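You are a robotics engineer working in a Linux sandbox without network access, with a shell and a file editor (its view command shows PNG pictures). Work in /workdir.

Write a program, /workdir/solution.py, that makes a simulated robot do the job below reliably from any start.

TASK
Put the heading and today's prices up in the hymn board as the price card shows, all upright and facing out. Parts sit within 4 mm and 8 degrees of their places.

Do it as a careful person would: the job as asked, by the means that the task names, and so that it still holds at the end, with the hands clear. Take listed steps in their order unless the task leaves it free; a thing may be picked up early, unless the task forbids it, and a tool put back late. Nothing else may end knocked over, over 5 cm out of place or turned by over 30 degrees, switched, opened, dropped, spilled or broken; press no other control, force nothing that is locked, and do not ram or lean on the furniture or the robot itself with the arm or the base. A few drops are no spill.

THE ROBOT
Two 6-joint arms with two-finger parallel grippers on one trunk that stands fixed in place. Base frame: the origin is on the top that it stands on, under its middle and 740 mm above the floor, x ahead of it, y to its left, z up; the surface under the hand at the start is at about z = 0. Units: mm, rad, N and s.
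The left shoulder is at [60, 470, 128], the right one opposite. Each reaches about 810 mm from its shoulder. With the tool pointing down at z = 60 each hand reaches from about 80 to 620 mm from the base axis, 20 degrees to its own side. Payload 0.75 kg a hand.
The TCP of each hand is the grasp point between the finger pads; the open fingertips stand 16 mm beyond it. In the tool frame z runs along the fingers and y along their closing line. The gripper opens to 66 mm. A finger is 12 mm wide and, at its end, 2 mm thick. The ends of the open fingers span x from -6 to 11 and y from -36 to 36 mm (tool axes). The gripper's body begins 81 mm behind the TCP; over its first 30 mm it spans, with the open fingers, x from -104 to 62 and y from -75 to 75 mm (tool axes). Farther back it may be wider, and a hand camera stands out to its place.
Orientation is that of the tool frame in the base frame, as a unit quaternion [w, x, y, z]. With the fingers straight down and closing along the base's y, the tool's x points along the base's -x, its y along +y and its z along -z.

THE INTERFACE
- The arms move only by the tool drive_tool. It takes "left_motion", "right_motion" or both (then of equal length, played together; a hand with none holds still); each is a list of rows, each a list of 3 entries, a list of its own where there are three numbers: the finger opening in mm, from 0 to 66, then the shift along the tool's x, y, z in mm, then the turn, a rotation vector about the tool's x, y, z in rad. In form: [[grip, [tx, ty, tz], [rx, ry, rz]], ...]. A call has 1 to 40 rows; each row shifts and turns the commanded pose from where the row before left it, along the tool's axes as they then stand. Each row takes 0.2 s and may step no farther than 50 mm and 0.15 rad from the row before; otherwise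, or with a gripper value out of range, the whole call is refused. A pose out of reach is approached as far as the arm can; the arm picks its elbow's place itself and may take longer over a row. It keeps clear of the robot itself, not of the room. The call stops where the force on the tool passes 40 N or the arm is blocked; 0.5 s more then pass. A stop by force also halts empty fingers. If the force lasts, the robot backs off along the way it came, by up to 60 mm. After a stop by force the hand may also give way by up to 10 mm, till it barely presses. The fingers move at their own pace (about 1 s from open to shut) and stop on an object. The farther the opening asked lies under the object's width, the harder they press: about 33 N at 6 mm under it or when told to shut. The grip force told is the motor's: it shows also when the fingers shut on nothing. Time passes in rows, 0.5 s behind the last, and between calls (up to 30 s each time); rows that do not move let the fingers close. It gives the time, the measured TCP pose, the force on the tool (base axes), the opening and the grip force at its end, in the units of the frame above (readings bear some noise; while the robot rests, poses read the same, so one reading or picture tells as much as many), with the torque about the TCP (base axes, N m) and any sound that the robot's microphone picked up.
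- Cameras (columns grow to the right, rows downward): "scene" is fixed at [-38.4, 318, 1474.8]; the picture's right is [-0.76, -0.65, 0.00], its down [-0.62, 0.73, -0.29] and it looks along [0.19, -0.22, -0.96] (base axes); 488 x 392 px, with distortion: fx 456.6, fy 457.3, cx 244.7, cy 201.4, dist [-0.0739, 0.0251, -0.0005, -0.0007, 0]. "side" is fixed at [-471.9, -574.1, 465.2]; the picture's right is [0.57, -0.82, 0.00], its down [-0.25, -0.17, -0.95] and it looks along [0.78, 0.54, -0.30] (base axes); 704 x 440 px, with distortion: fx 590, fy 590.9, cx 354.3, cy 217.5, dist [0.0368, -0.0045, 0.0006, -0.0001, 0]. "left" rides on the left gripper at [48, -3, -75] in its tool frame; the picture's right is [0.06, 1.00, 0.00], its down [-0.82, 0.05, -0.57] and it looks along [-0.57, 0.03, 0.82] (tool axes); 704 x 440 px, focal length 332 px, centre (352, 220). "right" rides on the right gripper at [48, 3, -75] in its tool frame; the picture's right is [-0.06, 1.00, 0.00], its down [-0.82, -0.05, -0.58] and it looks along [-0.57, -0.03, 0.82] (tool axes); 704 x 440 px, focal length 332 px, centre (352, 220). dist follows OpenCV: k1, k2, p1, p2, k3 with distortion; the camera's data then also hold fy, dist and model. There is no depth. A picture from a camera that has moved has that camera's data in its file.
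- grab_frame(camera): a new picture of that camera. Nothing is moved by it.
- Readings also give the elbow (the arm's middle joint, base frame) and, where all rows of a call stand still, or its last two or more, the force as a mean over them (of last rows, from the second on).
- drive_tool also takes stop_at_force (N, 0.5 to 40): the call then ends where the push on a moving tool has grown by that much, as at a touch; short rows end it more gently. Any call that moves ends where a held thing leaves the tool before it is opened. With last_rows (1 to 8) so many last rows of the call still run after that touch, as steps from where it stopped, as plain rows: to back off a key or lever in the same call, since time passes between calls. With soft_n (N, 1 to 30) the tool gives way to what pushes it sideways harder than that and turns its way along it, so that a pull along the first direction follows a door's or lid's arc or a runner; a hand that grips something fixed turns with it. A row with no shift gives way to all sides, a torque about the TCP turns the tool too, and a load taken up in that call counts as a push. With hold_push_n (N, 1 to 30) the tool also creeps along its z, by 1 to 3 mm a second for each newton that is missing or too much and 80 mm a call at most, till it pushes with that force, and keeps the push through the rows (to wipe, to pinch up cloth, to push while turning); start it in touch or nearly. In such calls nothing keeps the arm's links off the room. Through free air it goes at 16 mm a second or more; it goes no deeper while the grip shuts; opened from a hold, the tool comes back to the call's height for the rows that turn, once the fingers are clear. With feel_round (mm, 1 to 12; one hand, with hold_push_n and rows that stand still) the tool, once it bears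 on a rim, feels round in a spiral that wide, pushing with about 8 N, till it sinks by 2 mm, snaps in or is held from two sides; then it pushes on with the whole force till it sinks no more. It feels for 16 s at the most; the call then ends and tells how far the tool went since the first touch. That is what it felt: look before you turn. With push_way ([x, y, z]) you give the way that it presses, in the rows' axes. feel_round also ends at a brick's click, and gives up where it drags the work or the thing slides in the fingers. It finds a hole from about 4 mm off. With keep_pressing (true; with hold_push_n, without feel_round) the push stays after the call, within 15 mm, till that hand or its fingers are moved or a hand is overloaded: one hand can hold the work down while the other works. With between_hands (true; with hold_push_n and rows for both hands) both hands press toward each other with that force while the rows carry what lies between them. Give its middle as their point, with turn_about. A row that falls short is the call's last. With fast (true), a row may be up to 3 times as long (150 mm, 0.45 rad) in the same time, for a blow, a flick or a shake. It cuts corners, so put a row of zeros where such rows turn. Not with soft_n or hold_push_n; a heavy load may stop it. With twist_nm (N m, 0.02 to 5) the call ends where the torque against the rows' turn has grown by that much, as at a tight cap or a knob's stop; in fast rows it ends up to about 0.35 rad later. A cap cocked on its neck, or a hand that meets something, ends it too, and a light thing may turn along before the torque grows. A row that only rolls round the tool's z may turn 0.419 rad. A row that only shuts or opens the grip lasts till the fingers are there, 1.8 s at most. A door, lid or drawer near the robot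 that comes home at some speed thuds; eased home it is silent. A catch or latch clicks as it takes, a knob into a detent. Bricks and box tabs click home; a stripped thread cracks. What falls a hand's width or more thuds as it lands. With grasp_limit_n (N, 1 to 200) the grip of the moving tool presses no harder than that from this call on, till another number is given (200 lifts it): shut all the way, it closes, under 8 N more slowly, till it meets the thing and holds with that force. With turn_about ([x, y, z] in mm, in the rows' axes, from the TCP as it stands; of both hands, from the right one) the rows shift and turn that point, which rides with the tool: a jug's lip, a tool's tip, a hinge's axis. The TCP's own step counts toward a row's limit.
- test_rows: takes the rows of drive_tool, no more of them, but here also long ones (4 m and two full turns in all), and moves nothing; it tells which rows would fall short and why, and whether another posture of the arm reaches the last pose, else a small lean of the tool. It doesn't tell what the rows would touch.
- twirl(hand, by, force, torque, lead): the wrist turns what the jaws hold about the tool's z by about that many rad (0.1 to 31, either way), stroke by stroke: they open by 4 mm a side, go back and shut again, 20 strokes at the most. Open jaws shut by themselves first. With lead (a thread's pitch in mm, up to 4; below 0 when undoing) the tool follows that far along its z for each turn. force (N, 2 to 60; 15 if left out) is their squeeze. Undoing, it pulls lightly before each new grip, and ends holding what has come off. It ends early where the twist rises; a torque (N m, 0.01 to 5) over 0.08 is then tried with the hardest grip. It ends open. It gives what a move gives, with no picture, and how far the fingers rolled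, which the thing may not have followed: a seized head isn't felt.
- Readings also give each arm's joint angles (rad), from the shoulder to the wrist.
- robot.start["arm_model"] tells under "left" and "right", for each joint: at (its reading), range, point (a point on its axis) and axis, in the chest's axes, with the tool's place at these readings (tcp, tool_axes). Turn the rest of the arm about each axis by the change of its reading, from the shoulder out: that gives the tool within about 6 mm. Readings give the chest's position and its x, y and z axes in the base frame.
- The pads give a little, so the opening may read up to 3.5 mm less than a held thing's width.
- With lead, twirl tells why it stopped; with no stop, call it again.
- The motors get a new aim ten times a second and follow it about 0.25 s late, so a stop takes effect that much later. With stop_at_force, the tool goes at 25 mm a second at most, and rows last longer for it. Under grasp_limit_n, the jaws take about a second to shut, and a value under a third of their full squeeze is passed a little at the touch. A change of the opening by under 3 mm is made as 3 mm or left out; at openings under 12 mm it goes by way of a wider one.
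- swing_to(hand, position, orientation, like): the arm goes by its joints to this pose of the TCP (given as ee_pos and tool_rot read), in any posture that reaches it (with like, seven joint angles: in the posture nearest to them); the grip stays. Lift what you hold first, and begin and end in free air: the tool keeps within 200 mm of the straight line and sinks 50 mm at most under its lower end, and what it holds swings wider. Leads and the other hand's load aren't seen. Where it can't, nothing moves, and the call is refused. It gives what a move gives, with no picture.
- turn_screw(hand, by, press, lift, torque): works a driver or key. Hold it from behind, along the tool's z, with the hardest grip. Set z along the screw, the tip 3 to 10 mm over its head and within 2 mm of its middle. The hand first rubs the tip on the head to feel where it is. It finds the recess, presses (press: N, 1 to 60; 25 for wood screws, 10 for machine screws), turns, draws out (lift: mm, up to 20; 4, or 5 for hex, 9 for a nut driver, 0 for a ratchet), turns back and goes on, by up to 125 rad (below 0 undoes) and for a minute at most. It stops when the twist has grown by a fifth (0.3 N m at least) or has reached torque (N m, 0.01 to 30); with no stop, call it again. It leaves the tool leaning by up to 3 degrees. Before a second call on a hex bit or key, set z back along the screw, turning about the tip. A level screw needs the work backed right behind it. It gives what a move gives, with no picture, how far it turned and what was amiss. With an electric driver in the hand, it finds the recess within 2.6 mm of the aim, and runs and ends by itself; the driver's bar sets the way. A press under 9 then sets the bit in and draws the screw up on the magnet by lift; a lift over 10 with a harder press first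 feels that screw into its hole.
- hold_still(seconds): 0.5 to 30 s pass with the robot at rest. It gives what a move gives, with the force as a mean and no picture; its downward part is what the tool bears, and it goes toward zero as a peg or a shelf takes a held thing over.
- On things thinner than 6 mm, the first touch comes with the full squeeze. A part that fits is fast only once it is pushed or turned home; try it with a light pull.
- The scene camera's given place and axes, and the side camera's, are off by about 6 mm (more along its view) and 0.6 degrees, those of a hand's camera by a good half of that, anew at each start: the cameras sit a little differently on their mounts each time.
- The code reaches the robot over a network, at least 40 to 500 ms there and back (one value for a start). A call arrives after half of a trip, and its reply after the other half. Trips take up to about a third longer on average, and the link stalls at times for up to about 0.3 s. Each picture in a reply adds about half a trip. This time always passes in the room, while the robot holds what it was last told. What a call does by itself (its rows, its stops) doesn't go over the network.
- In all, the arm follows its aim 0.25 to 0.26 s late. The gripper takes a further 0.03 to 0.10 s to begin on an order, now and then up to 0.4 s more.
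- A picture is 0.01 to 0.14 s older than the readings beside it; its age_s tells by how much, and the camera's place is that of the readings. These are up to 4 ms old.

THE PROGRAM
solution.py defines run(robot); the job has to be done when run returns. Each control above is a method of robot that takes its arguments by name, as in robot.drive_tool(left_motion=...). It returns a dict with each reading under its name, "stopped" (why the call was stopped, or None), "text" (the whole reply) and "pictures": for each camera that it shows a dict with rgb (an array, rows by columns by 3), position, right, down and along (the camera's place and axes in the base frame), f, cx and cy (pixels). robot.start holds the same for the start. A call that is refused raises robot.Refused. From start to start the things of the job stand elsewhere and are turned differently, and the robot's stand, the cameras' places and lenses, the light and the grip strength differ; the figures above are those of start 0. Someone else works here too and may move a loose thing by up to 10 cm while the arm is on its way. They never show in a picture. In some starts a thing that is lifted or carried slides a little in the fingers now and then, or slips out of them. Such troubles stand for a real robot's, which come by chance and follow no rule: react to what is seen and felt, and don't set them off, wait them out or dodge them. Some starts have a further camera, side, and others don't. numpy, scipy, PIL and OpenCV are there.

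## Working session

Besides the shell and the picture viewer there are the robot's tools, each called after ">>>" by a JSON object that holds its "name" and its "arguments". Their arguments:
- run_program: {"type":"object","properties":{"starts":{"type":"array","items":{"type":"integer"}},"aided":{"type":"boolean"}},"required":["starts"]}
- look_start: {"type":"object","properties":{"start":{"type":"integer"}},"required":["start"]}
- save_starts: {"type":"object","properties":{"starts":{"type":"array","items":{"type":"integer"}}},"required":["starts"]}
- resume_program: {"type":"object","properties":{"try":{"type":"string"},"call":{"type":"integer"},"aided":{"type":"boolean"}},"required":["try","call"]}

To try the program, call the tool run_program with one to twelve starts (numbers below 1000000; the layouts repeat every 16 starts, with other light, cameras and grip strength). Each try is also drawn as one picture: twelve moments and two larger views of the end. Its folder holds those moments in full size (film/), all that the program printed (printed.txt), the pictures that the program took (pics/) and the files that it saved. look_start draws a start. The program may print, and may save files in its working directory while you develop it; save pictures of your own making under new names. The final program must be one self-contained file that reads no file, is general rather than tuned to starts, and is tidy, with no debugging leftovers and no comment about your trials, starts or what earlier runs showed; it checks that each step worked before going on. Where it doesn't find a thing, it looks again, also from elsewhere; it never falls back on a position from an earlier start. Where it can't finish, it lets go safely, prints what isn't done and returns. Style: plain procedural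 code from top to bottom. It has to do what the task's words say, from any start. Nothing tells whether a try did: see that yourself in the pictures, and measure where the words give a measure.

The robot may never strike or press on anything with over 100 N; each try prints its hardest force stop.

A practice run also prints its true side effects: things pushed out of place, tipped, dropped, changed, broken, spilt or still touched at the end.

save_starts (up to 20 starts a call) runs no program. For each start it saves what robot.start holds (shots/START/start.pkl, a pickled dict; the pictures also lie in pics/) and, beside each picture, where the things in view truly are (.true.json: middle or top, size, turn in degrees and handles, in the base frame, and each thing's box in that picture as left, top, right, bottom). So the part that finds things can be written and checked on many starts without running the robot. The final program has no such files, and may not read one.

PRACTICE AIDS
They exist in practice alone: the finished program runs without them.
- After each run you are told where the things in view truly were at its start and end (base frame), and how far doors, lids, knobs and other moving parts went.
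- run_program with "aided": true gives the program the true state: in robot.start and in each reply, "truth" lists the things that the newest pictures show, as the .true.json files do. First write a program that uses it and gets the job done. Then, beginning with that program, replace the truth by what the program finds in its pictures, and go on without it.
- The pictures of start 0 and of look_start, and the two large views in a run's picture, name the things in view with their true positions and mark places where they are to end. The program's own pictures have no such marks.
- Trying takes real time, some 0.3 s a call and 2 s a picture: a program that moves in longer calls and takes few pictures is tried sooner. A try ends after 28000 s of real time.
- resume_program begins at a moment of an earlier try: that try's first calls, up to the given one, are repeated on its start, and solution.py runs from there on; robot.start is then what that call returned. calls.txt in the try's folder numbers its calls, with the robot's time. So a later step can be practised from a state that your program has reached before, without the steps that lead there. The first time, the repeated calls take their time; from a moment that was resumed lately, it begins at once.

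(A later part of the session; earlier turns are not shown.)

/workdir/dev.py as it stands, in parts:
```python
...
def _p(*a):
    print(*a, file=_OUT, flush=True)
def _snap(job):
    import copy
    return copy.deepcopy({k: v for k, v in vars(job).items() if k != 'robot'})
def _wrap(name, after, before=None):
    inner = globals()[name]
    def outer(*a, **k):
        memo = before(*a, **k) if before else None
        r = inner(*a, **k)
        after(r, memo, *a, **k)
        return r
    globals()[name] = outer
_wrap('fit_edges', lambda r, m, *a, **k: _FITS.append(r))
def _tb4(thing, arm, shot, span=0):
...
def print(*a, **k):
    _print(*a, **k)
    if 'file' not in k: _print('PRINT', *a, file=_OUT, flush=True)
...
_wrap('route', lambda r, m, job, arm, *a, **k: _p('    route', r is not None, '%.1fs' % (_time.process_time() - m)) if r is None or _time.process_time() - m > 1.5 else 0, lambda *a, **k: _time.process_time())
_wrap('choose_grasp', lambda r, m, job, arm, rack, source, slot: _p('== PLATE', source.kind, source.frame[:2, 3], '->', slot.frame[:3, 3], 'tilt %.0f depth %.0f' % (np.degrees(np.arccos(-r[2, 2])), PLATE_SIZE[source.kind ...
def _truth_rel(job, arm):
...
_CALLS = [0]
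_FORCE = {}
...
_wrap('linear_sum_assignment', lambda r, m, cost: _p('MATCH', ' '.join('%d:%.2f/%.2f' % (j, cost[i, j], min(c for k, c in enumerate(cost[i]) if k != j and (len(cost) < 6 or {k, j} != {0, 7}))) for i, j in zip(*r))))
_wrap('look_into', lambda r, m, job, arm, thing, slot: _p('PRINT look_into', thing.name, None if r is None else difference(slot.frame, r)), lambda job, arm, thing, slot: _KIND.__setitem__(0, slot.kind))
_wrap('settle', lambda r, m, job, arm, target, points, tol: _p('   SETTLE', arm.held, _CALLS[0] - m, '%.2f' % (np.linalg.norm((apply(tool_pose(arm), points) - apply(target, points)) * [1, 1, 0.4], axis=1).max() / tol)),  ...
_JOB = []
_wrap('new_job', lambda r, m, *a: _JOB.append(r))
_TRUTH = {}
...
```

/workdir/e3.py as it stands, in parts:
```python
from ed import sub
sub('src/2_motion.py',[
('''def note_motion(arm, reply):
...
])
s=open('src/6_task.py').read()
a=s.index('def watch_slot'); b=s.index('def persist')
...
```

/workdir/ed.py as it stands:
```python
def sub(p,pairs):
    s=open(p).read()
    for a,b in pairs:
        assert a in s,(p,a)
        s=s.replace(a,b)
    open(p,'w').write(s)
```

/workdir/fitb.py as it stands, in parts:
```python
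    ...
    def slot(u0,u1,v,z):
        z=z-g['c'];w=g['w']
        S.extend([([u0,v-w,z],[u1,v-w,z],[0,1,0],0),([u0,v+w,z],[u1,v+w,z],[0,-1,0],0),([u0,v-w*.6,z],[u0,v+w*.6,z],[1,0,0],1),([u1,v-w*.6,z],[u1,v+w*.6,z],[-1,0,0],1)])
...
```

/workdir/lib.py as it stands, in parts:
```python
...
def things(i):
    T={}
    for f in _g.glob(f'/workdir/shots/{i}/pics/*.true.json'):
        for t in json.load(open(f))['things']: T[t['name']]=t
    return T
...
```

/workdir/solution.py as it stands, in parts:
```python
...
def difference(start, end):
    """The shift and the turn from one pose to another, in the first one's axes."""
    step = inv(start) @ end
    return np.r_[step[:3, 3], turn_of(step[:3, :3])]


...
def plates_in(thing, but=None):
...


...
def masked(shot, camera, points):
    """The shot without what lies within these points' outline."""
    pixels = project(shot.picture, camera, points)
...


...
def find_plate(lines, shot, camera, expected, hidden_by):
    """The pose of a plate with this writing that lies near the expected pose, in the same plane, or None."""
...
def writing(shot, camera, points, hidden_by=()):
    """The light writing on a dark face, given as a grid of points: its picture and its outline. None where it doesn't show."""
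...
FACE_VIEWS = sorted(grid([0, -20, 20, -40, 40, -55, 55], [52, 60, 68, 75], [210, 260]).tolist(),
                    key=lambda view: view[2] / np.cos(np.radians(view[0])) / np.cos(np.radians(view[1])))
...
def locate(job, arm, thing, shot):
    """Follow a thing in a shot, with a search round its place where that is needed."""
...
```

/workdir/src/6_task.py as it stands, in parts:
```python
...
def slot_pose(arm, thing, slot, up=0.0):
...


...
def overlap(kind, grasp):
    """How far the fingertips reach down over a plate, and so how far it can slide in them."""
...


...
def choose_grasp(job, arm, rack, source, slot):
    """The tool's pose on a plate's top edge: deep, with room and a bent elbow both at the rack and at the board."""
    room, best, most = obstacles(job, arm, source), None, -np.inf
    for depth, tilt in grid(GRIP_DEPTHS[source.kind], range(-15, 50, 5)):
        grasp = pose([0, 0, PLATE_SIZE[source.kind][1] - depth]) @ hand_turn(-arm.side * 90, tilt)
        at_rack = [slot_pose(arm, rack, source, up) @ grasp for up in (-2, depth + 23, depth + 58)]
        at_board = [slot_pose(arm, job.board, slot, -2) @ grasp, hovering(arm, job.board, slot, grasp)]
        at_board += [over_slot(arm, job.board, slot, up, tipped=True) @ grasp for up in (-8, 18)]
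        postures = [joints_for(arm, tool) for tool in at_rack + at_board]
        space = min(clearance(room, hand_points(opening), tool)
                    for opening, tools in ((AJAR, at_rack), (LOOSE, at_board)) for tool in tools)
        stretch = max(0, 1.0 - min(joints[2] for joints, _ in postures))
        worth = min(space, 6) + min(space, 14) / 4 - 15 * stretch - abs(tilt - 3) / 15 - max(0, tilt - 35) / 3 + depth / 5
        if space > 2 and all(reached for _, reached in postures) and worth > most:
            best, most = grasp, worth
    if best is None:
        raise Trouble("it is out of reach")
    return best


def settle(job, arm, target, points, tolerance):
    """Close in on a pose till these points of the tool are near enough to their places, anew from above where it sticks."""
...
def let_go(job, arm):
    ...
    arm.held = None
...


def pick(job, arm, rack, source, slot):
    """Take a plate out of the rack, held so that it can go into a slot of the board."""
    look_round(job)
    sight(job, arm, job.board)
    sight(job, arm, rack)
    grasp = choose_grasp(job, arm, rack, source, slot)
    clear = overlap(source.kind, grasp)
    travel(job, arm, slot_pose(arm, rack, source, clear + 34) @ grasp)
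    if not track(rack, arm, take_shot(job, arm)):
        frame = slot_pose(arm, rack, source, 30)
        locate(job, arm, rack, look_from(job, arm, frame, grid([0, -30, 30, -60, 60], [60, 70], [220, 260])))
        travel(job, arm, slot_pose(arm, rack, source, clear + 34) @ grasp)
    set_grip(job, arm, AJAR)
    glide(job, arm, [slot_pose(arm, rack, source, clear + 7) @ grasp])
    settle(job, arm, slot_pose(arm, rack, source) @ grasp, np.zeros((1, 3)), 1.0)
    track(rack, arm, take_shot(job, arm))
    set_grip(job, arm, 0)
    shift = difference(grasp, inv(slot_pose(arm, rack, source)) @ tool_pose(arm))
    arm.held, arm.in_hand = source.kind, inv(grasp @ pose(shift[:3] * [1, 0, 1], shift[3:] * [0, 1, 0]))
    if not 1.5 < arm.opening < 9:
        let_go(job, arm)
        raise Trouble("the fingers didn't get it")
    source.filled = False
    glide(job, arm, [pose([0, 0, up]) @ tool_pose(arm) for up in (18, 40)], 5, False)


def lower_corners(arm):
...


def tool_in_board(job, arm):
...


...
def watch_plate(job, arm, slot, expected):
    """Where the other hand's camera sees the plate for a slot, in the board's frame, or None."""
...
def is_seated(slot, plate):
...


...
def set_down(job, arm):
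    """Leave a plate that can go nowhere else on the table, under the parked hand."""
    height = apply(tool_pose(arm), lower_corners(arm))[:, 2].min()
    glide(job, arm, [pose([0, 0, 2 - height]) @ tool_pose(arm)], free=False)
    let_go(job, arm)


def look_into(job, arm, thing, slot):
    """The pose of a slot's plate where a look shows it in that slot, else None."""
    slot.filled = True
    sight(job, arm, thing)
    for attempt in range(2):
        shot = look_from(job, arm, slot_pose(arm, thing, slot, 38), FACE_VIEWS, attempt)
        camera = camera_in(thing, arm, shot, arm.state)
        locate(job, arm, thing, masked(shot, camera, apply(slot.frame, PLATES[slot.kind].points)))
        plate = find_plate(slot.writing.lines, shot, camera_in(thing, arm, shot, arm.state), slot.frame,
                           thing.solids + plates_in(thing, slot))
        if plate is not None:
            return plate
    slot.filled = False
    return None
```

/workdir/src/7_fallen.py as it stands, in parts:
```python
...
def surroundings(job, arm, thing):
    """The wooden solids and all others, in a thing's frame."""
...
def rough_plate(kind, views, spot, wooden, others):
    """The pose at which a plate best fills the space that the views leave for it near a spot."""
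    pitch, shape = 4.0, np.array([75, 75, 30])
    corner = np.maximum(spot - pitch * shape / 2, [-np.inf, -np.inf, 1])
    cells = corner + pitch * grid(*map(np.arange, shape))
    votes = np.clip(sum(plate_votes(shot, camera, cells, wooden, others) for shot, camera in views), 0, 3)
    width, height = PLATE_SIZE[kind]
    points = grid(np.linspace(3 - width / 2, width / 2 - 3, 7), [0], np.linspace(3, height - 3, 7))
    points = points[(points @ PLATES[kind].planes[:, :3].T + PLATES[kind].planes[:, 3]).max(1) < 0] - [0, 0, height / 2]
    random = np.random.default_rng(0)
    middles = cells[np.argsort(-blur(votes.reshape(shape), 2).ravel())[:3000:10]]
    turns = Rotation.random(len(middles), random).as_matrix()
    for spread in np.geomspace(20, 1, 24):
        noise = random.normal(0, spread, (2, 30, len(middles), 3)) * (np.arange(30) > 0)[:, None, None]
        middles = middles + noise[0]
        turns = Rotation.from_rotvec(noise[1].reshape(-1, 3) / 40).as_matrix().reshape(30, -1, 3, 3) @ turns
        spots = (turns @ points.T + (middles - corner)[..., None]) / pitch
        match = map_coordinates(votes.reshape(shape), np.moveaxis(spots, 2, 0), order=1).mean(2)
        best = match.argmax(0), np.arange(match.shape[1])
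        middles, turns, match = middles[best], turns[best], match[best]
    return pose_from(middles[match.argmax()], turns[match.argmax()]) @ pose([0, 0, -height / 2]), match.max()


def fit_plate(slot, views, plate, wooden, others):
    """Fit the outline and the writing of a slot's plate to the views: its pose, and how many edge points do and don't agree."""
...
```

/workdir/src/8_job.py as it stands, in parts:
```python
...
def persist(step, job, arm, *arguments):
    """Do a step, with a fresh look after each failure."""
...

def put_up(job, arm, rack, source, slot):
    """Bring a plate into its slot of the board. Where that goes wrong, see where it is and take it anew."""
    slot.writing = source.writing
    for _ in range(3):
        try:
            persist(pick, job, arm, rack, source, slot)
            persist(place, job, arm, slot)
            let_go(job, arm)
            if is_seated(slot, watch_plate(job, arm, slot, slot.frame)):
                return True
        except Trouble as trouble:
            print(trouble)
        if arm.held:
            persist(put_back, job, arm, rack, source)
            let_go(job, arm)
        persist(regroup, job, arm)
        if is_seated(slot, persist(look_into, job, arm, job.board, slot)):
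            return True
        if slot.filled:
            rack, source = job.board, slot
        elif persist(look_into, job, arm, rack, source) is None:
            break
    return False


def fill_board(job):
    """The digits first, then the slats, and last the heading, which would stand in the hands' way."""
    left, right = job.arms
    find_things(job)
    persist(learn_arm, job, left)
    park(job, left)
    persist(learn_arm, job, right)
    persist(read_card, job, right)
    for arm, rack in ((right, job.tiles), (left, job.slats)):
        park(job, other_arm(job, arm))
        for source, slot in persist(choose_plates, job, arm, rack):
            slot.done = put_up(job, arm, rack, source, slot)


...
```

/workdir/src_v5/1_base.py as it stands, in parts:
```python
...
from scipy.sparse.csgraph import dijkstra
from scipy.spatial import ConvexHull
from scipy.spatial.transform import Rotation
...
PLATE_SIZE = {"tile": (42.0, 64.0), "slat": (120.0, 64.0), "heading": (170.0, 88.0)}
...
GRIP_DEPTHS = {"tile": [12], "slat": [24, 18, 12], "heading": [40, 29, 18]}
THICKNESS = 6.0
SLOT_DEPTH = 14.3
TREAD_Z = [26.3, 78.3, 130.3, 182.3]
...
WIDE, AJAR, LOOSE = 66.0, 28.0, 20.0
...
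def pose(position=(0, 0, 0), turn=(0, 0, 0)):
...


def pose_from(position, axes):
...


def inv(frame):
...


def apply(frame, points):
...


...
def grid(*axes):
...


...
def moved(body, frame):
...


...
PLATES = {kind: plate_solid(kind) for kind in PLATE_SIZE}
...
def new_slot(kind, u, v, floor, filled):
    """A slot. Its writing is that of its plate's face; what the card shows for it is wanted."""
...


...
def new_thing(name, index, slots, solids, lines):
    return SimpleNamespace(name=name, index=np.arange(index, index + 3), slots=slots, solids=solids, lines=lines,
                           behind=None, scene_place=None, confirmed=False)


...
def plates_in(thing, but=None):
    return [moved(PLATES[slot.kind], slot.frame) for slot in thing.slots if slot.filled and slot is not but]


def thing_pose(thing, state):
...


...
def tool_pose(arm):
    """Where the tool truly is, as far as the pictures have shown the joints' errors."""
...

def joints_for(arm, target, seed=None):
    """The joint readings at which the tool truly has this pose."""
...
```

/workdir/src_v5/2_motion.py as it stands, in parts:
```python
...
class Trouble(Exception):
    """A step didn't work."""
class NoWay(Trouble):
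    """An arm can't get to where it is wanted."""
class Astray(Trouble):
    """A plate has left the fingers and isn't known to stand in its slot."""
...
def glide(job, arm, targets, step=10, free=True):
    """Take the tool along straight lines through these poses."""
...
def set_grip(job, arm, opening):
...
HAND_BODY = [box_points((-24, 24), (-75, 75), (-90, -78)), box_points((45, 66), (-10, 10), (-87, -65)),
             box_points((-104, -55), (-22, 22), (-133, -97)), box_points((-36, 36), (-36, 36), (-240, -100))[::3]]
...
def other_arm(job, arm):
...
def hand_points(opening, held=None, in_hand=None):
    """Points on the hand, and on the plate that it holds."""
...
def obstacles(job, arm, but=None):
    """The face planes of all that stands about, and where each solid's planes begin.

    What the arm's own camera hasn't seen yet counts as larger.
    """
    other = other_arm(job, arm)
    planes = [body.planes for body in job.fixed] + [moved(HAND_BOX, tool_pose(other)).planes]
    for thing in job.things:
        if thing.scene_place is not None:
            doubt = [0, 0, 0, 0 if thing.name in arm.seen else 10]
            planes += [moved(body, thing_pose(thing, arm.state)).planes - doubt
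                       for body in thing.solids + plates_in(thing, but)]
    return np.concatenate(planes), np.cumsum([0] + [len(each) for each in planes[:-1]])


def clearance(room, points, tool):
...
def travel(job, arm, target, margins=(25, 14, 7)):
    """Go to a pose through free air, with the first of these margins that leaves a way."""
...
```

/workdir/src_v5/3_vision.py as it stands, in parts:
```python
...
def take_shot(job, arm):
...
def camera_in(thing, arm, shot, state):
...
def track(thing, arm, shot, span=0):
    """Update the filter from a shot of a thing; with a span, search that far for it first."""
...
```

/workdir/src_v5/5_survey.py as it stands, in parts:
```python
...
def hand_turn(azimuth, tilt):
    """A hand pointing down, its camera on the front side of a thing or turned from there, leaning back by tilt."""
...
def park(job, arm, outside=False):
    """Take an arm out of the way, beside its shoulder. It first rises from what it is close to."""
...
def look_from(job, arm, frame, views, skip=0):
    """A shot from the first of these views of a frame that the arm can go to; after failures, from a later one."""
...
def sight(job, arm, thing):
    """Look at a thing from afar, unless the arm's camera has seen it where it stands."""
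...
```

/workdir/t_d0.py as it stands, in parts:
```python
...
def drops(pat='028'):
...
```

```bash
cd /workdir && cat >> src/7_fallen.py <<'E'


def find_fallen(job, arm, thing, slot, spot):
    """Look at a spot from all round for a slot's plate: its pose in the thing's frame, or None."""
    away = spot - arm.points[0]
    frame, views = pose(spot, [0, 0, np.arctan2(-away[0], away[1])]), []
    for azimuth in (0, -70, -140, 70, 140):
        with suppress(NoWay):
            shot = look_from(job, arm, frame, grid(azimuth + np.array([0, 20, -20]), [60, 68, 52], [300, 260]))
            track(thing, arm, shot)
            views.append((shot, camera_in(thing, arm, shot, arm.state)))
    if len(views) < 2:
        return None
    wooden, others = surroundings(job, arm, thing)
    plate = rough_plate(slot.kind, views, apply(inv(thing_pose(thing, arm.state)), spot), wooden, others)
    centre = pose([0, 0, PLATE_SIZE[slot.kind][1] / 2])
    flips = [plate @ centre @ pose(turn=turn) @ inv(centre) for turn in np.pi * np.eye(4, 3)]
    plate, good, bad = max((fit_plate(slot, views, flip, wooden, others) for flip in flips), key=lambda fit: fit[1] - fit[2])
    return plate if good > 80 + 2 * bad else None


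def search(job, arm, rack, source, slot):
    """Look for a lost plate along its way. It becomes the stray plate of the thing that is returned."""
    source.filled = rack.stray.filled = job.board.stray.filled = False
    for thing, part in ((rack, 0.1), (job.board, 1.0), (rack, 0.55), (rack, -0.3)):
        sight(job, arm, thing)
        start, end = slot_pose(arm, rack, source, 20)[:3, 3], slot_pose(arm, job.board, slot)[:3, 3]
        plate = find_fallen(job, arm, thing, slot, start + part * (end - start) * [1, 1, 0.5])
        if plate is not None:
            thing.stray = SimpleNamespace(kind=slot.kind, frame=plate, filled=True)
            return thing
    raise Trouble("the plate is nowhere to be seen")


# ---------------------------------------------------------------- taking up a plate that has fallen

def face_grasps(kind):
    """The tool's poses on a plate that take it by its faces, from any side."""
    side = PLATE_SIZE[kind][0] / 2 - 14
    grasps = [pose([u, 0, z]) @ hand_turn(azimuth, tilt)
              for u, z, azimuth, tilt in grid([-side, 0, side], [14, 32, 48], [-90, 90], range(-180, 180, 30))]
    return [grasp for grasp in grasps if clearance((PLATES[kind].planes, [0]), np.concatenate(HAND_BODY), grasp) > 15]


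def ways_to_take(kind):
    """Ways to take a plate by its faces or by two edges: each with its worth, the span, the opening and the tool's path.

    A slat barely fits between the fingers, so one finger goes down first and draws up to its edge.
    """
    ways = [SimpleNamespace(worth=3 - np.linalg.norm(grasp[:3, 3] - [0, 0, 32]) / 40, span=THICKNESS, opening=AJAR,
                            path=[grasp @ pose([0, 0, -back]) for back in (70, 40, 20, 0)]) for grasp in face_grasps(kind)]
    span, opening, places = PINCHES[kind]
    across = pose(turn=[0, 0 if kind == "tile" else np.pi / 2, 0])
    finger, tight = pose([0, opening / 2, 16]), opening - span < 4
    for rank, place in enumerate(places):
        for azimuth, face, lean, reach in grid([0, 180], [-90, 90], [0, -18, 18, -35, 35], [3, 8]):
            grasp = pose(place) @ across @ hand_turn(azimuth, face + lean) @ pose([-3, 0, reach - 16])
            path = [grasp @ finger @ pose([0, tight * aside, -back], [-tight * tilt, 0, 0]) @ inv(finger)
                    for aside, back, tilt in ((3, 70, 0.15), (3, 40, 0.15), (3, 14, 0.15), (3, 0, 0.15), (-3, 0, 0.15), (-3, 0, 0))]
            ways.append(SimpleNamespace(worth=reach / 5 - abs(lean) / 12 - rank / 4, span=span, opening=opening, path=path))
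    return ways


def take_up(job, arm, thing):
    """Take a thing's stray plate in the best way that leaves room for the hand."""
    def tool_at(step):
        return slot_pose(arm, thing, stray) @ step

    stray = thing.stray
    room, ways = obstacles(job, arm, stray), ways_to_take(stray.kind)
    for way in ways:
        way.space = min(clearance(room, hand_points(way.opening), tool_at(step) @ pose([0, 0, -4])) for step in way.path)
    for way in sorted(ways, key=lambda way: -way.worth - min(way.space, 4)):
        if way.space > 1 and all(joints_for(arm, tool_at(step))[1] for step in way.path):
            with suppress(NoWay):
                travel(job, arm, tool_at(way.path[0]))
                break
    else:
        raise Trouble("there is no room to take the fallen plate")
    track(thing, arm, take_shot(job, arm))
    set_grip(job, arm, way.opening)
    glide(job, arm, [tool_at(way.path[2])])
    track(thing, arm, take_shot(job, arm))
    settle(job, arm, tool_at(way.path[2]), np.array([[0, 0, 16]]), 1.0)
    glide(job, arm, [tool_at(step) for step in way.path[3:]], 3, False)
    set_grip(job, arm, 0)
    if abs(arm.opening - way.span) > 4.5:
        set_grip(job, arm, way.opening)
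        glide(job, arm, [tool_at(way.path[0])], free=False)
        raise Astray("the fingers didn't get the fallen plate")
    arm.held, arm.in_hand, stray.filled = stray.kind, inv(way.path[-1]), False
    glide(job, arm, [pose([0, 0, 40]) @ tool_pose(arm)], 5, False)


def hand_gap(one, other):
    """The room between two hands on a plate, of which the second one comes up open."""
    fingers = [apply(other @ pose([0, 0, -back]), hand_points(AJAR)) for back in (0, 25)]
    return KDTree(apply(one[0], hand_points(one[1]))).query(np.concatenate(fingers))[0].min()


def meeting(job, giver, grasp):
    """A pose of the held plate, in the board's frame, at which both arms stand most easily for a handover."""
    taker, best, least = other_arm(job, giver), None, np.inf
    tools = [(giver, inv(giver.in_hand)), (giver, inv(giver.in_hand) @ pose([0, 0, -70])),
             (taker, grasp), (taker, grasp @ pose([0, 0, -110]))]
    random, room = np.random.default_rng(job.failures), obstacles(job, giver)
    for turn in Rotation.random(3000, random).as_matrix():
        plate = pose_from(random.uniform([200, -40, 330], [340, 40, 430]), turn)
        if all((plate @ tool)[1:3, 2] @ [arm.side, 0.5] < -0.6 for arm, tool in tools):
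            postures = [joints_for(arm, plate @ tool) for arm, tool in tools]
            strain = max(np.linalg.norm((joints[2:] - [1.4, 0, 1.2, 0]) * [1, 0.7, 1.5, 0.3]) for joints, _ in postures)
            if strain < least and all(reached for _, reached in postures):
                best, least = plate, strain
    if best is None:
        raise NoWay("the hands can't meet")
    return inv(thing_pose(job.board, giver.state)) @ best


def hand_over(job, giver, grasp):
    """Pass the held plate to the other hand, which takes it with this grasp."""
    taker = other_arm(job, giver)
    park(job, taker)
    sight(job, taker, job.board)
    travel(job, giver, thing_pose(job.board, giver.state) @ meeting(job, giver, grasp) @ inv(giver.in_hand))
    target = thing_pose(job.board, taker.state) @ tool_in_board(job, giver) @ giver.in_hand @ grasp
    travel(job, taker, target @ pose([0, 0, -110]))
    set_grip(job, taker, AJAR)
    glide(job, taker, [target @ pose([0, 0, -50])])
    glide(job, taker, [target], 5)
    set_grip(job, taker, 0)
    if not 1.5 < taker.opening < 9:
        set_grip(job, taker, AJAR)
        glide(job, taker, [target @ pose([0, 0, -110])])
        raise Trouble("the other hand didn't get the plate")
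    taker.held, taker.in_hand, giver.held = giver.held, inv(grasp), None
    set_grip(job, giver, min(WIDE, giver.opening + 22))
    glide(job, giver, [tool_pose(giver) @ pose([0, 0, -70])])
    set_grip(job, giver, WIDE)


def recover(job, arm, thing, slot):
    """Take up a fallen plate and pass it to and fro till it is held as its slot of the board needs."""
    grasp = choose_grasp(job, arm, job.board, slot, slot)
    take_up(job, arm, thing)
    first = inv(arm.in_hand), arm.opening
    middle = max(face_grasps(slot.kind), key=lambda each: min(hand_gap(first, each), hand_gap((each, AJAR), grasp), 12)
                 + each[:3, 2] @ grasp[:3, 2] - np.linalg.norm(each[:3, 3] - [0, 0, 32]) / 40)
    persist(hand_over, job, arm, middle)
    persist(hand_over, job, other_arm(job, arm), grasp)
E
python - <<'E'
from ed import sub
sub('src/1_base.py',[
("from scipy.spatial import ConvexHull","from scipy.spatial import ConvexHull, KDTree"),
("THICKNESS = 6.0\n",'''PINCHES = {"tile": (42.0, 54.0, [(0, 0, 38), (0, 0, 46), (0, 0, 26), (0, 0, 12)]),
           "slat": (64.0, 66.0, [(u, 0, 32) for u in (0, -22, 22, -43, 43)]),
           "heading": (59.0, 66.0, [(u, 0, 29) for u in (-74, 74)])}
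THICKNESS = 6.0
'''),
("behind=None, scene_place=None, confirmed=False)","stray=new_slot(\"tile\", 0, 0, 0, False), behind=None, scene_place=None, confirmed=False)"),
("    return [moved(PLATES[slot.kind], slot.frame) for slot in thing.slots if slot.filled and slot is not but]",
 "    slots = thing.slots + [thing.stray]\n    return [moved(PLATES[slot.kind], slot.frame) for slot in slots if slot.filled and slot is not but]"),
])
sub('src/2_motion.py',[
("    for thing in job.things:\n        if thing.scene_place","    if other.held:\n        planes.append(moved(PLATES[other.held], tool_pose(other) @ other.in_hand).planes)\n    for thing in job.things:\n        if thing.scene_place")])
sub('src/7_fallen.py',[("@ pose([0, 0, -height / 2]), match.max()","@ pose([0, 0, -height / 2])")])
E
cat > t_d3.py <<'E'
from lib import *
from t_d0 import drops
D=drops('028'); d=D[3]; job=SimpleNamespace(**d['job'])
for t in job.things: t.stray=new_slot('tile',0,0,0,False)
for s in job.board.slots: s.filled=False
job.failures=0
for kind,si,ai in (('tile',4,1),('slat',3,0),('heading',9,0)):
    arm=job.arms[ai]; slot=job.board.slots[si]
    for a in job.arms: a.joints=joints_for(a,pose([15,a.side*235,290])@hand_turn(90+a.side*80,12))[0]; a.held=None
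    grasp=choose_grasp(job,arm,job.board,slot,slot); G=face_grasps(kind); W=ways_to_take(kind); print(kind,len(G),len(W),grasp[:3,3],grasp[:3,2])
    R=np.random.default_rng(1)
    for w in [W[i] for i in list(R.integers(0,len(G),2))+list(R.integers(len(G),len(W),5))]:
        t0=time.time(); first=(w.path[-1],w.span)
        middle = max(G, key=lambda each: min(hand_gap(first, each), hand_gap((each, AJAR), grasp), 12)+ each[:3, 2] @ grasp[:3, 2] - np.linalg.norm(each[:3, 3] - [0, 0, 32]) / 40)
        print(' first',first[0][:3,3].round(),first[0][:3,2].round(1),'mid',middle[:3,3],middle[:3,2].round(1),'gaps %.0f %.0f'%(hand_gap(first,middle),hand_gap((middle,AJAR),grasp)),'t %.1f'%(time.time()-t0))
        for g,h,t in ((arm,first[0],middle),(other_arm(job,arm),middle,grasp)):
            g.in_hand=inv(h); t0=time.time()
            try:
                P=thing_pose(job.board,g.state)@meeting(job,g,t); print('     ',P[:3,3].round(),joints_for(g,P@h)[0],joints_for(other_arm(job,g),P@t)[0],'t %.1f'%(time.time()-t0))
            except NoWay as e: print('     ',e)
E
python t_d3.py
```

```text
tile 216 376 [ 0.  0. 52.] [-0.34  0.   -0.94]
 first [ 0.  0. 32.] [ 0.  0. -1.] mid [ 7.  0. 14.] [-1.  0. -0.] gaps 9 10 t 0.3
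      [224. -12. 392.] [ 1.41 -0.08  1.29 -0.45  1.12 -0.11] [ 1.22  0.04  1.19  0.04  0.98 -0.79] t 1.6
      [264.   3. 346.] [ 1.36  0.14  1.19 -0.61  1.13 -0.18] [ 1.18 -0.11  1.45 -0.11  0.94  2.39] t 1.3
 first [ 0.  0. 32.] [ 0.9 -0.   0.5] mid [ 0.  0. 14.] [-0.9 -0.  -0.5] gaps 5 5 t 0.3
      [338.   1. 428.] [1.   0.01 1.47 0.76 0.35 0.59] [ 0.69  0.23  1.4   1.7   1.16 -0.34] t 2.0
      the hands can't meet
 first [ 0. 13.  9.] [ 0. -1. -0.] mid [-7.  0. 14.] [-1. -0. -0.] gaps 5 7 t 0.3
      [202.  -3. 330.] [ 1.08  0.05  1.31  0.43  1.16 -2.41] [ 1.28 -0.02  1.5  -0.17  0.8  -1.6 ] t 1.8
      [275.  33. 337.] [ 1.32  0.06  1.38 -0.67  1.01  2.91] [ 1.24 -0.06  1.49 -0.3   0.77  2.56] t 1.4
 first [ 0. 11. 19.] [-0.  -1.  -0.3] mid [ 7.  0. 14.] [ 0.5 -0.   0.9] gaps 7 6 t 0.3
      [246.  23. 334.] [ 1.11  0.1   1.23  0.28  1.13 -2.82] [0.89 0.01 1.61 1.   0.93 0.56] t 1.8
      [228. -12. 382.] [ 0.87  0.36  1.31  1.62  1.45 -0.27] [ 1.71 -0.09  1.77 -1.57  1.07 -0.07] t 2.2
 first [ 0.  9. 38.] [ 0.  -1.  -0.3] mid [ 0.  0. 14.] [-0.9  0.   0.5] gaps 10 13 t 0.4
      [221.  -9. 427.] [ 1.1   0.02  1.03  0.14  1.27 -1.5 ] [1.11 0.1  1.05 0.28 1.07 0.66] t 1.9
      [262. -16. 417.] [ 1.21  0.02  1.28 -0.17  0.68 -0.62] [ 1.18 -0.15  1.31 -0.13  1.03  2.46] t 2.0
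 first [ 0. -7. 33.] [0.  1.  0.3] mid [-7.  0. 14.] [-1. -0. -0.] gaps 4 7 t 0.3
      [248.  -8. 391.] [ 1.28 -0.02  1.31 -0.12  1.01  1.17] [ 1.2   0.02  1.29 -0.03  0.9   0.69] t 1.3
      [275.  33. 337.] [ 1.32  0.06  1.38 -0.67  1.01  2.91] [ 1.24 -0.06  1.49 -0.3   0.77  2.56] t 1.3
 first [ 0. -8. 15.] [ 0.  1. -0.] mid [ 0.  0. 14.] [-0.5  0.   0.9] gaps 5 8 t 0.4
      [305. -22. 338.] [0.88 0.01 1.46 0.54 0.95 2.27] [ 1.24  0.18  1.27 -0.55  0.85 -1.61] t 1.4
      [266.  30. 364.] [ 0.88 -0.04  1.6   0.96  0.8  -0.97] [ 0.88 -0.02  1.47  0.84  0.96  2.36] t 2.1
slat 122 322 [ 0.  0. 40.] [ 0.  0. -1.]
 first [ 0.  0. 32.] [0.5 0.  0.9] mid [-46.   0.  48.] [ 0.9  0.  -0.5] gaps 15 12 t 0.2
      [312. -25. 366.] [ 1.28  0.39  0.88 -0.71  1.13 -0.09] [ 0.71 -0.08  1.44  0.72  1.06  1.45] t 1.7
      [260.  -2. 353.] [ 1.57  0.1   1.19 -0.9   1.32  0.2 ] [ 1.29  0.05  1.18 -0.36  1.18  2.26] t 1.1
 first [ 0.  0. 32.] [-0.5  0.  -0.9] mid [-46.   0.  32.] [ 0.9  0.  -0.5] gaps 24 20 t 0.2
      [270. -23. 407.] [ 1.32 -0.03  1.34 -0.53  0.72 -0.5 ] [ 1.35 -0.17  1.37 -0.51  0.99 -0.51] t 1.7
      [260.  -2. 353.] [ 1.55  0.06  1.28 -0.91  1.27  0.23] [ 1.29  0.05  1.18 -0.36  1.18  2.26] t 1.1
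 first [-40.   8.  35.] [-0. -1.  0.] mid [46.  0. 14.] [-0.9 -0.  -0.5] gaps 51 23 t 0.2
      [288.  15. 380.] [ 1.13 -0.14  1.59 -0.04  0.76 -0.35] [ 1.24 -0.05  1.33 -0.37  0.87  1.24] t 1.9
      [293.  36. 376.] [ 1.47  0.15  1.19 -0.96  1.16  2.83] [ 1.38 -0.2   1.69 -1.04  0.78 -0.16] t 1.0
 first [46. 13. 35.] [-0. -1.  0.] mid [-46.   0.  32.] [ 0.9  0.  -0.5] gaps 58 20 t 0.2
      [259.  40. 345.] [ 1.03 -0.03  1.32 -0.12  1.15  2.21] [0.96 0.03 1.34 0.61 0.97 0.48] t 1.7
      [260.  -2. 353.] [ 1.55  0.06  1.28 -0.91  1.27  0.23] [ 1.29  0.05  1.18 -0.36  1.18  2.26] t 1.0
 first [-10.   9.  29.] [ 0.6 -0.8  0. ] mid [46.  0. 14.] [-0.9 -0.  -0.5] gaps 31 23 t 0.2
      [292. -16. 412.] [ 1.33  0.16  1.04 -0.53  1.05 -2.7 ] [ 0.68 -0.02  1.41  1.13  1.09  0.14] t 2.3
      [293.  36. 376.] [ 1.47  0.15  1.19 -0.96  1.16  2.83] [ 1.38 -0.2   1.69 -1.04  0.78 -0.16] t 1.1
 first [  5. -12.  35.] [-0.6  0.8 -0. ] mid [-46.   0.  32.] [ 0.9  0.  -0.5] gaps 36 20 t 0.2
      [204.  -1. 344.] [ 0.98 -0.06  1.61  1.01  1.03 -1.06] [ 1.62 -0.11  1.51 -0.82  1.08 -0.63] t 2.3
      [260.  -2. 353.] [ 1.55  0.06  1.28 -0.91  1.27  0.23] [ 1.29  0.05  1.18 -0.36  1.18  2.26] t 1.0
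 first [44. 13. 29.] [-0.3 -1.  -0. ] mid [-46.   0.  32.] [ 0.9  0.  -0.5] gaps 74 20 t 0.2
      [259.  40. 345.] [ 0.89 -0.13  1.54  0.31  0.91 -1.27] [0.96 0.03 1.34 0.61 0.97 0.48] t 1.8
      [260.  -2. 353.] [ 1.55  0.06  1.28 -0.91  1.27  0.23] [ 1.29  0.05  1.18 -0.36  1.18  2.26] t 1.0
heading 104 184 [ 0.  0. 48.] [ 0.57  0.   -0.82]
 first [ 0.  0. 32.] [0.5 0.  0.9] mid [71.  0. 32.] [-0.5 -0.  -0.9] gaps 46 47 t 0.2
      [320.   5. 398.] [0.78 0.27 1.47 1.78 1.07 1.  ] [ 0.93 -0.2   1.59  0.79  0.48 -1.08] t 2.1
      [200.  11. 332.] [ 1.43 -0.12  1.4  -0.46  1.19  2.43] [ 1.69  0.02  1.46 -1.11  1.17  0.42] t 1.4
 first [ 0.  0. 32.] [-0.5  0.   0.9] mid [-71.   0.  32.] [ 1.  0. -0.] gaps 42 15 t 0.2
      [226.  29. 426.] [ 1.   -0.03  1.35  0.58  1.02  2.46] [ 1.01 -0.2   1.48  0.59  0.9   2.59] t 2.0
      [296. -36. 400.] [ 1.53  0.04  1.14 -0.93  1.32 -0.31] [ 1.36  0.06  1.26 -0.85  0.99  2.73] t 1.2
 first [ 71. -13.  29.] [-0.  1. -0.] mid [-71.   0.  32.] [ 1.  0. -0.] gaps 95 15 t 0.2
      [240. -21. 395.] [ 0.98  0.02  1.28  0.42  1.3  -0.86] [ 1.25 -0.18  1.28 -0.01  1.15 -1.63] t 1.3
      [296. -36. 400.] [ 1.53  0.04  1.14 -0.93  1.32 -0.31] [ 1.36  0.06  1.26 -0.85  0.99  2.73] t 1.2
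 first [84.  9. 29.] [-0.6 -0.8  0. ] mid [-71.   0.  32.] [ 1.  0. -0.] gaps 126 15 t 0.1
      [308.  24. 410.] [0.54 0.06 1.42 1.09 1.11 1.32] [ 1.08 -0.03  1.15 -0.09  0.94  1.1 ] t 2.2
      [296. -36. 400.] [ 1.53  0.04  1.14 -0.93  1.32 -0.31] [ 1.36  0.06  1.26 -0.85  0.99  2.73] t 1.2
 first [-81.  11.  29.] [ 0.3 -1.   0. ] mid [71.  0. 32.] [-0.5 -0.  -0.9] gaps 122 47 t 0.2
      [295.  24. 386.] [ 1.34 -0.11  1.42 -0.35  1.03 -2.22] [0.79 0.16 1.01 0.66 1.17 0.7 ] t 1.9
      [200.  11. 332.] [ 1.43 -0.12  1.4  -0.46  1.19  2.43] [ 1.69  0.02  1.46 -1.11  1.17  0.42] t 1.5
 first [-71.  -8.  29.] [-0.  1. -0.] mid [71.  0. 32.] [-0.5 -0.  -0.9] gaps 80 47 t 0.2
      [269.  24. 380.] [ 0.83  0.17  1.03  0.43  1.14 -2.07] [ 1.34  0.06  1.06 -0.21  1.25 -1.78] t 1.9
      [200.  11. 332.] [ 1.43 -0.12  1.4  -0.46  1.19  2.43] [ 1.69  0.02  1.46 -1.11  1.17  0.42] t 1.5
 first [74. -9. 29.] [-0.3  1.  -0. ] mid [-71.   0.  32.] [ 1.  0. -0.] gaps 122 15 t 0.2
      [240. -21. 395.] [ 0.89 -0.09  1.59  0.8   1.03 -1.17] [ 1.25 -0.18  1.28 -0.01  1.15 -1.63] t 1.7
      [296. -36. 400.] [ 1.53  0.04  1.14 -0.93  1.32 -0.31] [ 1.36  0.06  1.26 -0.85  0.99  2.73] t 1.2
```

```bash
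cd /workdir && python - <<'E'
from ed import sub
sub('src/7_fallen.py',[
("side = PLATE_SIZE[kind][0] / 2 - 14","side = PLATE_SIZE[kind][0] / 2 - 9"),("[14, 32, 48]","[8, 32, 50]"),
('''    """Look for a lost plate along its way. It becomes the stray plate of the thing that is returned."""''','''    """Look for a lost plate along its way: the thing that it lies by and its place there, or None."""'''),
('''            return thing
    raise Trouble("the plate is nowhere to be seen")''','''            return thing, thing.stray
    return None'''),
('''def recover(job, arm, thing, slot):
    """Take up a fallen plate and pass it to and fro till it is held as its slot of the board needs."""
    grasp = choose_grasp(job, arm, job.board, slot, slot)
    take_up(job, arm, thing)''','''def fetch(job, arm, thing, source, slot):
    """Get hold of a plate as its slot of the board needs it. One that lies badly goes to the other hand and back."""
    if source is not thing.stray or choose_grasp(job, arm, thing, source, slot) is not None:
        return persist(pick, job, arm, thing, source, slot)
    grasp = choose_grasp(job, arm, job.board, slot, slot)
    if grasp is None:
        raise Trouble("its slot is out of reach")
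    take_up(job, arm, thing)'''),
])
sub('src/6_task.py',[
('''    if best is None:
        raise Trouble("it is out of reach")
    return best''','''    return best'''),
('''both at the rack and at the board."""''','''at the rack and at the board. Or None."""'''),
('''    clear = overlap(source.kind, grasp)
''','''    if grasp is None:
        raise Trouble("it is out of reach")
    clear = overlap(source.kind, grasp)
'''),
("apply(tool_pose(arm), lower_corners(arm))[:, 2].min()\n    glide(job, arm, [pose([0, 0, 2 - height])","apply(tool_pose(arm) @ arm.in_hand, PLATES[arm.held].points)[:, 2].min()\n    glide(job, arm, [pose([0, 0, 2 - height])"),
])
s=open('src/6_task.py').read(); k=s.index('def look_into')
s=s[:k]+'''def look_into(job, arm, slot):
    """The pose of a slot's plate where a look shows it in that slot of the board, else None."""
    board, slot.filled = job.board, True
    sight(job, arm, board)
    for attempt in range(2):
        shot = look_from(job, arm, slot_pose(arm, board, slot, 38), FACE_VIEWS, attempt)
        camera = camera_in(board, arm, shot, arm.state)
        locate(job, arm, board, masked(shot, camera, apply(slot.frame, PLATES[slot.kind].points)))
        plate = find_plate(slot.writing.lines, shot, camera_in(board, arm, shot, arm.state), slot.frame,
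                           board.solids + plates_in(board, slot))
        if plate is not None:
            return plate
    slot.filled = False
    return None
'''
open('src/6_task.py','w').write(s)
s=open('src/8_job.py').read(); a=s.index('def put_up'); b=s.index('def fill_board')
s=s[:a]+'''def put_up(job, arm, rack, source, slot):
    """Bring a plate into its slot of the board. Where that goes wrong, see where it is and take it anew."""
    slot.writing, whereabouts = source.writing, (rack, source)
    for _ in range(5):
        try:
            fetch(job, arm, *whereabouts, slot)
            persist(place, job, arm, slot)
            let_go(job, arm)
            if is_seated(slot, watch_plate(job, arm, slot, slot.frame)):
                return True
        except Trouble as trouble:
            print(trouble)
        for each in job.arms:
            if each.held:
                persist(put_back, job, each, rack, source)
                let_go(job, each)
        persist(regroup, job, arm)
        if is_seated(slot, persist(look_into, job, arm, slot)):
            return True
        whereabouts = (job.board, slot) if slot.filled else persist(search, job, arm, rack, source, slot)
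        if whereabouts is None:
            break
    return False


'''+s[b:]
open('src/8_job.py','w').write(s)
sub('dev.py',[
("lambda r, m, job, arm, rack, source, slot: _p('== PLATE'","lambda r, m, job, arm, rack, source, slot: r is not None and _p('== PLATE'"),
("lambda r, m, job, arm, thing, slot: _p('PRINT look_into', thing.name, None if r is None else difference(slot.frame, r)), lambda job, arm, thing, slot:","lambda r, m, job, arm, slot: _p('PRINT look_into', None if r is None else difference(slot.frame, r)), lambda job, arm, slot:"),
("_JOB = []\n",'''def _near(job, arm, P, kind):
    """true - estimated centre of a plate whose pose is given in the arm's world, in the plate's axes"""
    job.robot.grab_frame(camera='scene')
    T = _TRUTH['now']; b = [t for t in T if t['name'] == 'hymn board']
    if b: _TRUTH['board'] = b[0]
    b = _TRUTH['board']; B = pose([*b['centre'][:2], 0], [0, 0, np.radians(b['yaw'])])
    W = B @ inv(thing_pose(job.board, arm.state)) @ P @ pose([0, 0, PLATE_SIZE[kind][1] / 2])
    d, k = min((np.linalg.norm(t['centre'] - W[:3, 3]), k) for k, t in enumerate(T))
    return '%s e%s tilt %s/%.0f' % (T[k]['name'][-11:], apply(inv(W), T[k]['centre']).round(), T[k].get('tilt'), np.degrees(np.arccos(W[2, 2]))) if d < 60 else 'not seen'
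_PF = []
_wrap('fit_plate', lambda r, m, *a: _PF.append(r))
_DROPS = []
def _ffaf(r, m, job, arm, thing, slot, spot):
    f = max(_PF, key=lambda f: f[1] - f[2]) if _PF else (None, 0, 0)
    _p('PRINT found', thing.name, 'g%d b%d' % f[1:], None if r is None else 'at %s up %.1f %s' % (apply(r, [0, 0, 32]).round(), -r[2, 1], _near(job, arm, thing_pose(thing, arm.state) @ r, slot.kind)), 'call', _CALLS[0])
    _DROPS.append(dict(job=_snap(job), arm=int(arm.side < 0), rack=job.things.index(thing), slot=[s is slot for s in job.board.slots].index(True), found=r, truth=_TRUTH['now'], **_VIEWS))
    _pickle.dump(_DROPS, open('drops.pkl', 'wb'))
_VIEWS = {}
_wrap('rough_plate', lambda r, m, kind, views, spot, *a: _VIEWS.update(centre=spot, views=[dict(png=cv2.imencode('.png', s.picture['rgb'])[1], picture={k: v for k, v in s.picture.items() if k != 'rgb'}, camera=c, joints=s.joints) for s, c in views]))
_wrap('find_fallen', _ffaf, lambda *a: _PF.clear())
_wrap('take_up', lambda r, m, job, arm, thing: _p('PRINT taken', inv(arm.in_hand)[:3, 3].round(), inv(arm.in_hand)[:3, 2], 'op', arm.opening, _near(job, arm, tool_pose(arm) @ arm.in_hand, arm.held), 'call', _CALLS[0]))
_IN = [None]
def _sg4(job, arm, opening):
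    if _IN[0] is not None and arm is not _IN[0][0] and opening == 0:
        g = _IN[0][0]
        _p('PRINT  meet giver', _near(job, g, tool_pose(g) @ g.in_hand, g.held), '| taker', _near(job, arm, tool_pose(arm) @ inv(_IN[0][1]), g.held), 'call', _CALLS[0])
_wrap('set_grip', lambda r, m, job, arm, o: _p('    grip', arm.hand, o, arm.opening, 'F', _FORCE.get(arm.hand), 'call', _CALLS[0]), _sg4)
def _hoaf(r, m, job, giver, grasp):
    _IN[0] = None; t = other_arm(job, giver)
    _p('PRINT  passed', grasp[:3, 3], grasp[:3, 2], _near(job, t, tool_pose(t) @ t.in_hand, t.held), 'call', _CALLS[0])
_wrap('hand_over', _hoaf, lambda job, giver, grasp: _IN.__setitem__(0, (giver, grasp)))
_wrap('regroup', lambda *a: 0, lambda *a: _IN.__setitem__(0, None))
_JOB = []
'''),
("    globals()[name] = outer\n","    outer.__name__ = name\n    globals()[name] = outer\n"),
])
E
cat > mkd.sh <<'E'
sh mk.sh; cat dev_drop.py >> solution.py; printf 'DROP_WAY = (%s)\n_DROP["plan"] = %s\n' "$1" "$2" >> solution.py; python -c "import solution"
E
sh mkd.sh "60, 130" "{1,3,4,7,9,10}"
```

```text
(no output)
```

>>> {"name": "run_program", "arguments": {"starts": [131,132,133], "aided": true}}

```text
start 131: the program ran to its end; ended at 1779 s after 904 calls; force stops 0; side effects: none; picture: runs/031_start131/film.png
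truly, at the start (base frame, mm): hymn board middle [338.0, 60.0, 111.0], turned -88.0 degrees; heading board middle [403.0, 340.0, 50.0], turned -107.0 degrees; tea slat middle [355.0, 355.0, 38.0], turned -107.0 degrees; number eight tile middle [329.0, -175.0, 38.0], turned -68.0 degrees; number zero tile middle [295.0, -252.0, 38.0], turned -68.0 degrees; coffee slat middle [212.0, 399.0, 38.0], turned -107.0 degrees; number nine tile middle [261.0, -330.0, 38.0], turned -68.0 degrees; number five tile middle [351.0, -230.0, 38.0], turned -68.0 degrees; doughnut slat middle [307.0, 370.0, 38.0], turned -107.0 degrees; number six tile middle [273.0, -197.0, 38.0], turned -68.0 degrees; number five tile middle [217.0, -219.0, 38.0], turned -68.0 degrees; number two tile middle [373.0, -286.0, 38.0], turned -68.0 degrees; number three tile middle [239.0, -274.0, 38.0], turned -68.0 degrees; number rack middle [295.0, -252.0, 9.0], turned -68.0 degrees; number seven tile middle [317.0, -308.0, 38.0], turned -68.0 degrees; price card middle [587.0, -200.0, 133.0], turned -92.0 degrees
truly, at the end (base frame, mm): hymn board middle [338.0, 60.0, 111.0], turned -88.0 degrees; heading board middle [122.0, 671.0, 3.0], turned -9.0 degrees; tea slat middle [360.0, 132.0, 148.0], turned -88.0 degrees; number eight tile middle [364.0, 35.0, 148.0], turned -88.0 degrees; number zero tile middle [366.0, -16.0, 148.0], turned -88.0 degrees; coffee slat middle [310.0, 131.0, 96.0], turned -88.0 degrees; number nine tile middle [351.0, -523.0, 21.0], turned -170.0 degrees; number five tile middle [265.0, -21.0, 44.0], turned -88.0 degrees; doughnut slat middle [261.0, 128.0, 44.0], turned -88.0 degrees; number six tile middle [264.0, 32.0, 44.0], turned -88.0 degrees; number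 five tile middle [316.0, -19.0, 96.0], turned -88.0 degrees; number three tile middle [240.0, -275.0, 38.0], turned -68.0 degrees; cocoa slat middle [259.0, 386.0, 38.0], turned -108.0 degrees; number rack middle [296.0, -252.0, 9.0], turned -68.0 degrees; number seven tile middle [318.0, -308.0, 38.0], turned -68.0 degrees; slat rack middle [307.0, 371.0, 9.0], turned -108.0 degrees
it slipped out of the fingers
it slipped out of the fingers
it slipped out of the fingers
it slipped out of the fingers
it slipped out of the fingers
it slipped out of the fingers
hand_over: the left arm has no clear way
hand_over: the other hand didn't get the plate
hand_over: the left arm has no clear way
hand_over: the left arm has no clear way
hand_over failed again and again
put_back: the slat rack isn't where it was
put_back: the left arm has no clear way
it slipped out of the fingers
Not done: the middle row's first digit, the heading

start 132: the program ran to its end; ended at 303 s after 165 calls; force stops 3, the hardest at 40 N; side effects: none; picture: runs/031_start132/film.png
truly, at the start (base frame, mm): hymn board middle [325.0, 55.0, 111.0], turned -86.0 degrees; heading board middle [382.0, 348.0, 50.0], turned -92.0 degrees; tea slat middle [332.0, 350.0, 38.0], turned -92.0 degrees; number eight tile middle [314.0, -237.0, 38.0], turned -115.0 degrees; number zero tile middle [234.0, -265.0, 38.0], turned -115.0 degrees; coffee slat middle [182.0, 355.0, 38.0], turned -92.0 degrees; number nine tile middle [154.0, -294.0, 38.0], turned -115.0 degrees; number five tile middle [288.0, -291.0, 38.0], turned -115.0 degrees; doughnut slat middle [282.0, 351.0, 38.0], turned -92.0 degrees; number six tile middle [260.0, -211.0, 38.0], turned -115.0 degrees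; number five tile middle [206.0, -185.0, 38.0], turned -115.0 degrees; number three tile middle [180.0, -240.0, 38.0], turned -115.0 degrees; number rack middle [234.0, -265.0, 9.0], turned -115.0 degrees; cocoa slat middle [232.0, 353.0, 38.0], turned -92.0 degrees; number seven tile middle [208.0, -320.0, 38.0], turned -115.0 degrees; number two tile middle [263.0, -345.0, 38.0], turned -115.0 degrees
truly, at the end (base frame, mm): hymn board middle [325.0, 55.0, 111.0], turned -86.0 degrees; heading board middle [382.0, 348.0, 50.0], turned -92.0 degrees; tea slat middle [332.0, 350.0, 38.0], turned -92.0 degrees; number eight tile middle [314.0, -237.0, 38.0], turned -115.0 degrees; number zero tile middle [234.0, -265.0, 38.0], turned -115.0 degrees; coffee slat middle [182.0, 355.0, 38.0], turned -92.0 degrees; number nine tile middle [154.0, -294.0, 38.0], turned -115.0 degrees; number five tile middle [288.0, -291.0, 38.0], turned -115.0 degrees; doughnut slat middle [282.0, 351.0, 38.0], turned -92.0 degrees; number six tile middle [175.0, -64.0, 3.0], turned -62.0 degrees; number five tile middle [206.0, -185.0, 38.0], turned -115.0 degrees; number three tile middle [180.0, -239.0, 38.0], turned -115.0 degrees; number seven tile middle [208.0, -319.0, 38.0], turned -115.0 degrees; number rack middle [234.0, -265.0, 9.0], turned -115.0 degrees; number two tile middle [263.0, -345.0, 38.0], turned -115.0 degrees
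it slipped out of the fingers
hand_over: the right arm was stopped: stopped in row 8 (right hand): the force on the tool passed its limit at 40 N (the readings are from after the stop) (hand on the other arm); the commanded pose is now the measured one
hand_over: the left arm was stopped: stopped in row 8 (left hand): the force on the tool passed its limit at 40 N (the readings are from after the stop) (hand on the other arm); the commanded pose is now the measured one
hand_over: the left arm was stopped: stopped in row 5 (left hand): the force on the tool passed its limit at 40 N (the readings are from after the stop) (hand on the other arm); the commanded pose is now the measured one
it slipped out of the fingers
regroup: the left arm can't reach
regroup: the left arm can't reach
regroup: the left arm can't reach
regroup: the left arm can't reach
regroup failed again and again
Not done: the bottom row's slat, the bottom row's first digit, the bottom row's second digit, the middle row's slat, the middle row's first digit, the middle row's second digit, the top row's slat, the top row's first digit, the top row's second digit, the heading

start 133: the program ran to its end; ended at 2253 s after 1137 calls; force stops 0; side effects: none; picture: runs/031_start133/film.png
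truly, at the start (base frame, mm): hymn board middle [243.0, 95.0, 111.0], turned -99.0 degrees; heading board middle [407.0, 433.0, 50.0], turned -83.0 degrees; tea slat middle [357.0, 427.0, 38.0], turned -83.0 degrees; number eight tile middle [318.0, -141.0, 38.0], turned -64.0 degrees; number zero tile middle [291.0, -222.0, 38.0], turned -64.0 degrees; coffee slat middle [208.0, 407.0, 38.0], turned -83.0 degrees; number nine tile middle [264.0, -302.0, 38.0], turned -64.0 degrees; number five tile middle [345.0, -195.0, 38.0], turned -64.0 degrees; doughnut slat middle [308.0, 420.0, 38.0], turned -83.0 degrees; number six tile middle [265.0, -168.0, 38.0], turned -64.0 degrees; number five tile middle [211.0, -194.0, 38.0], turned -64.0 degrees; number three tile middle [237.0, -248.0, 38.0], turned -64.0 degrees; number rack middle [291.0, -222.0, 9.0], turned -64.0 degrees; number two tile middle [371.0, -249.0, 38.0], turned -64.0 degrees; number seven tile middle [318.0, -276.0, 38.0], turned -64.0 degrees; cocoa slat middle [258.0, 414.0, 38.0], turned -83.0 degrees
truly, at the end (base frame, mm): hymn board middle [243.0, 95.0, 111.0], turned -99.0 degrees; heading board middle [411.0, 434.0, 50.0], turned -83.0 degrees; tea slat middle [380.0, 420.0, 36.0], turned -83.0 degrees; number eight tile middle [264.0, 67.0, 148.0], turned -99.0 degrees; number zero tile middle [255.0, 16.0, 148.0], turned -100.0 degrees; coffee slat middle [229.0, 170.0, 96.0], turned -99.0 degrees; number nine tile middle [334.0, -458.0, 21.0], turned 112.0 degrees; number five tile middle [156.0, 32.0, 44.0], turned -99.0 degrees; doughnut slat middle [284.0, 417.0, 34.0], turned -83.0 degrees; number six tile middle [165.0, 83.0, 44.0], turned -99.0 degrees; number five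 tile middle [206.0, 23.0, 96.0], turned -99.0 degrees; number three tile middle [238.0, -248.0, 38.0], turned -64.0 degrees; cocoa slat middle [254.0, 414.0, 38.0], turned -83.0 degrees; number rack middle [292.0, -222.0, 9.0], turned -64.0 degrees; number seven tile middle [319.0, -275.0, 38.0], turned -64.0 degrees; slat rack middle [307.0, 420.0, 9.0], turned -83.0 degrees
it slipped out of the fingers
it slipped out of the fingers
it slipped out of the fingers
it slipped out of the fingers
there is no room to take the fallen plate
there is no room to take the fallen plate
there is no room to take the fallen plate
there is no room to take the fallen plate
it slipped out of the fingers
search: the slat rack isn't where it was
search: the slat rack isn't where it was
pick: the slat rack isn't where it was
pick: the slat rack isn't where it was
pick: the slat rack isn't where it was
pick: the slat rack isn't where it was
pick failed again and again
look_into: the hymn board isn't where it was
search: the slat rack isn't where it was
search: the slat rack isn't where it was
Not done: the bottom row's slat, the middle row's first digit, the top row's slat, the heading
```

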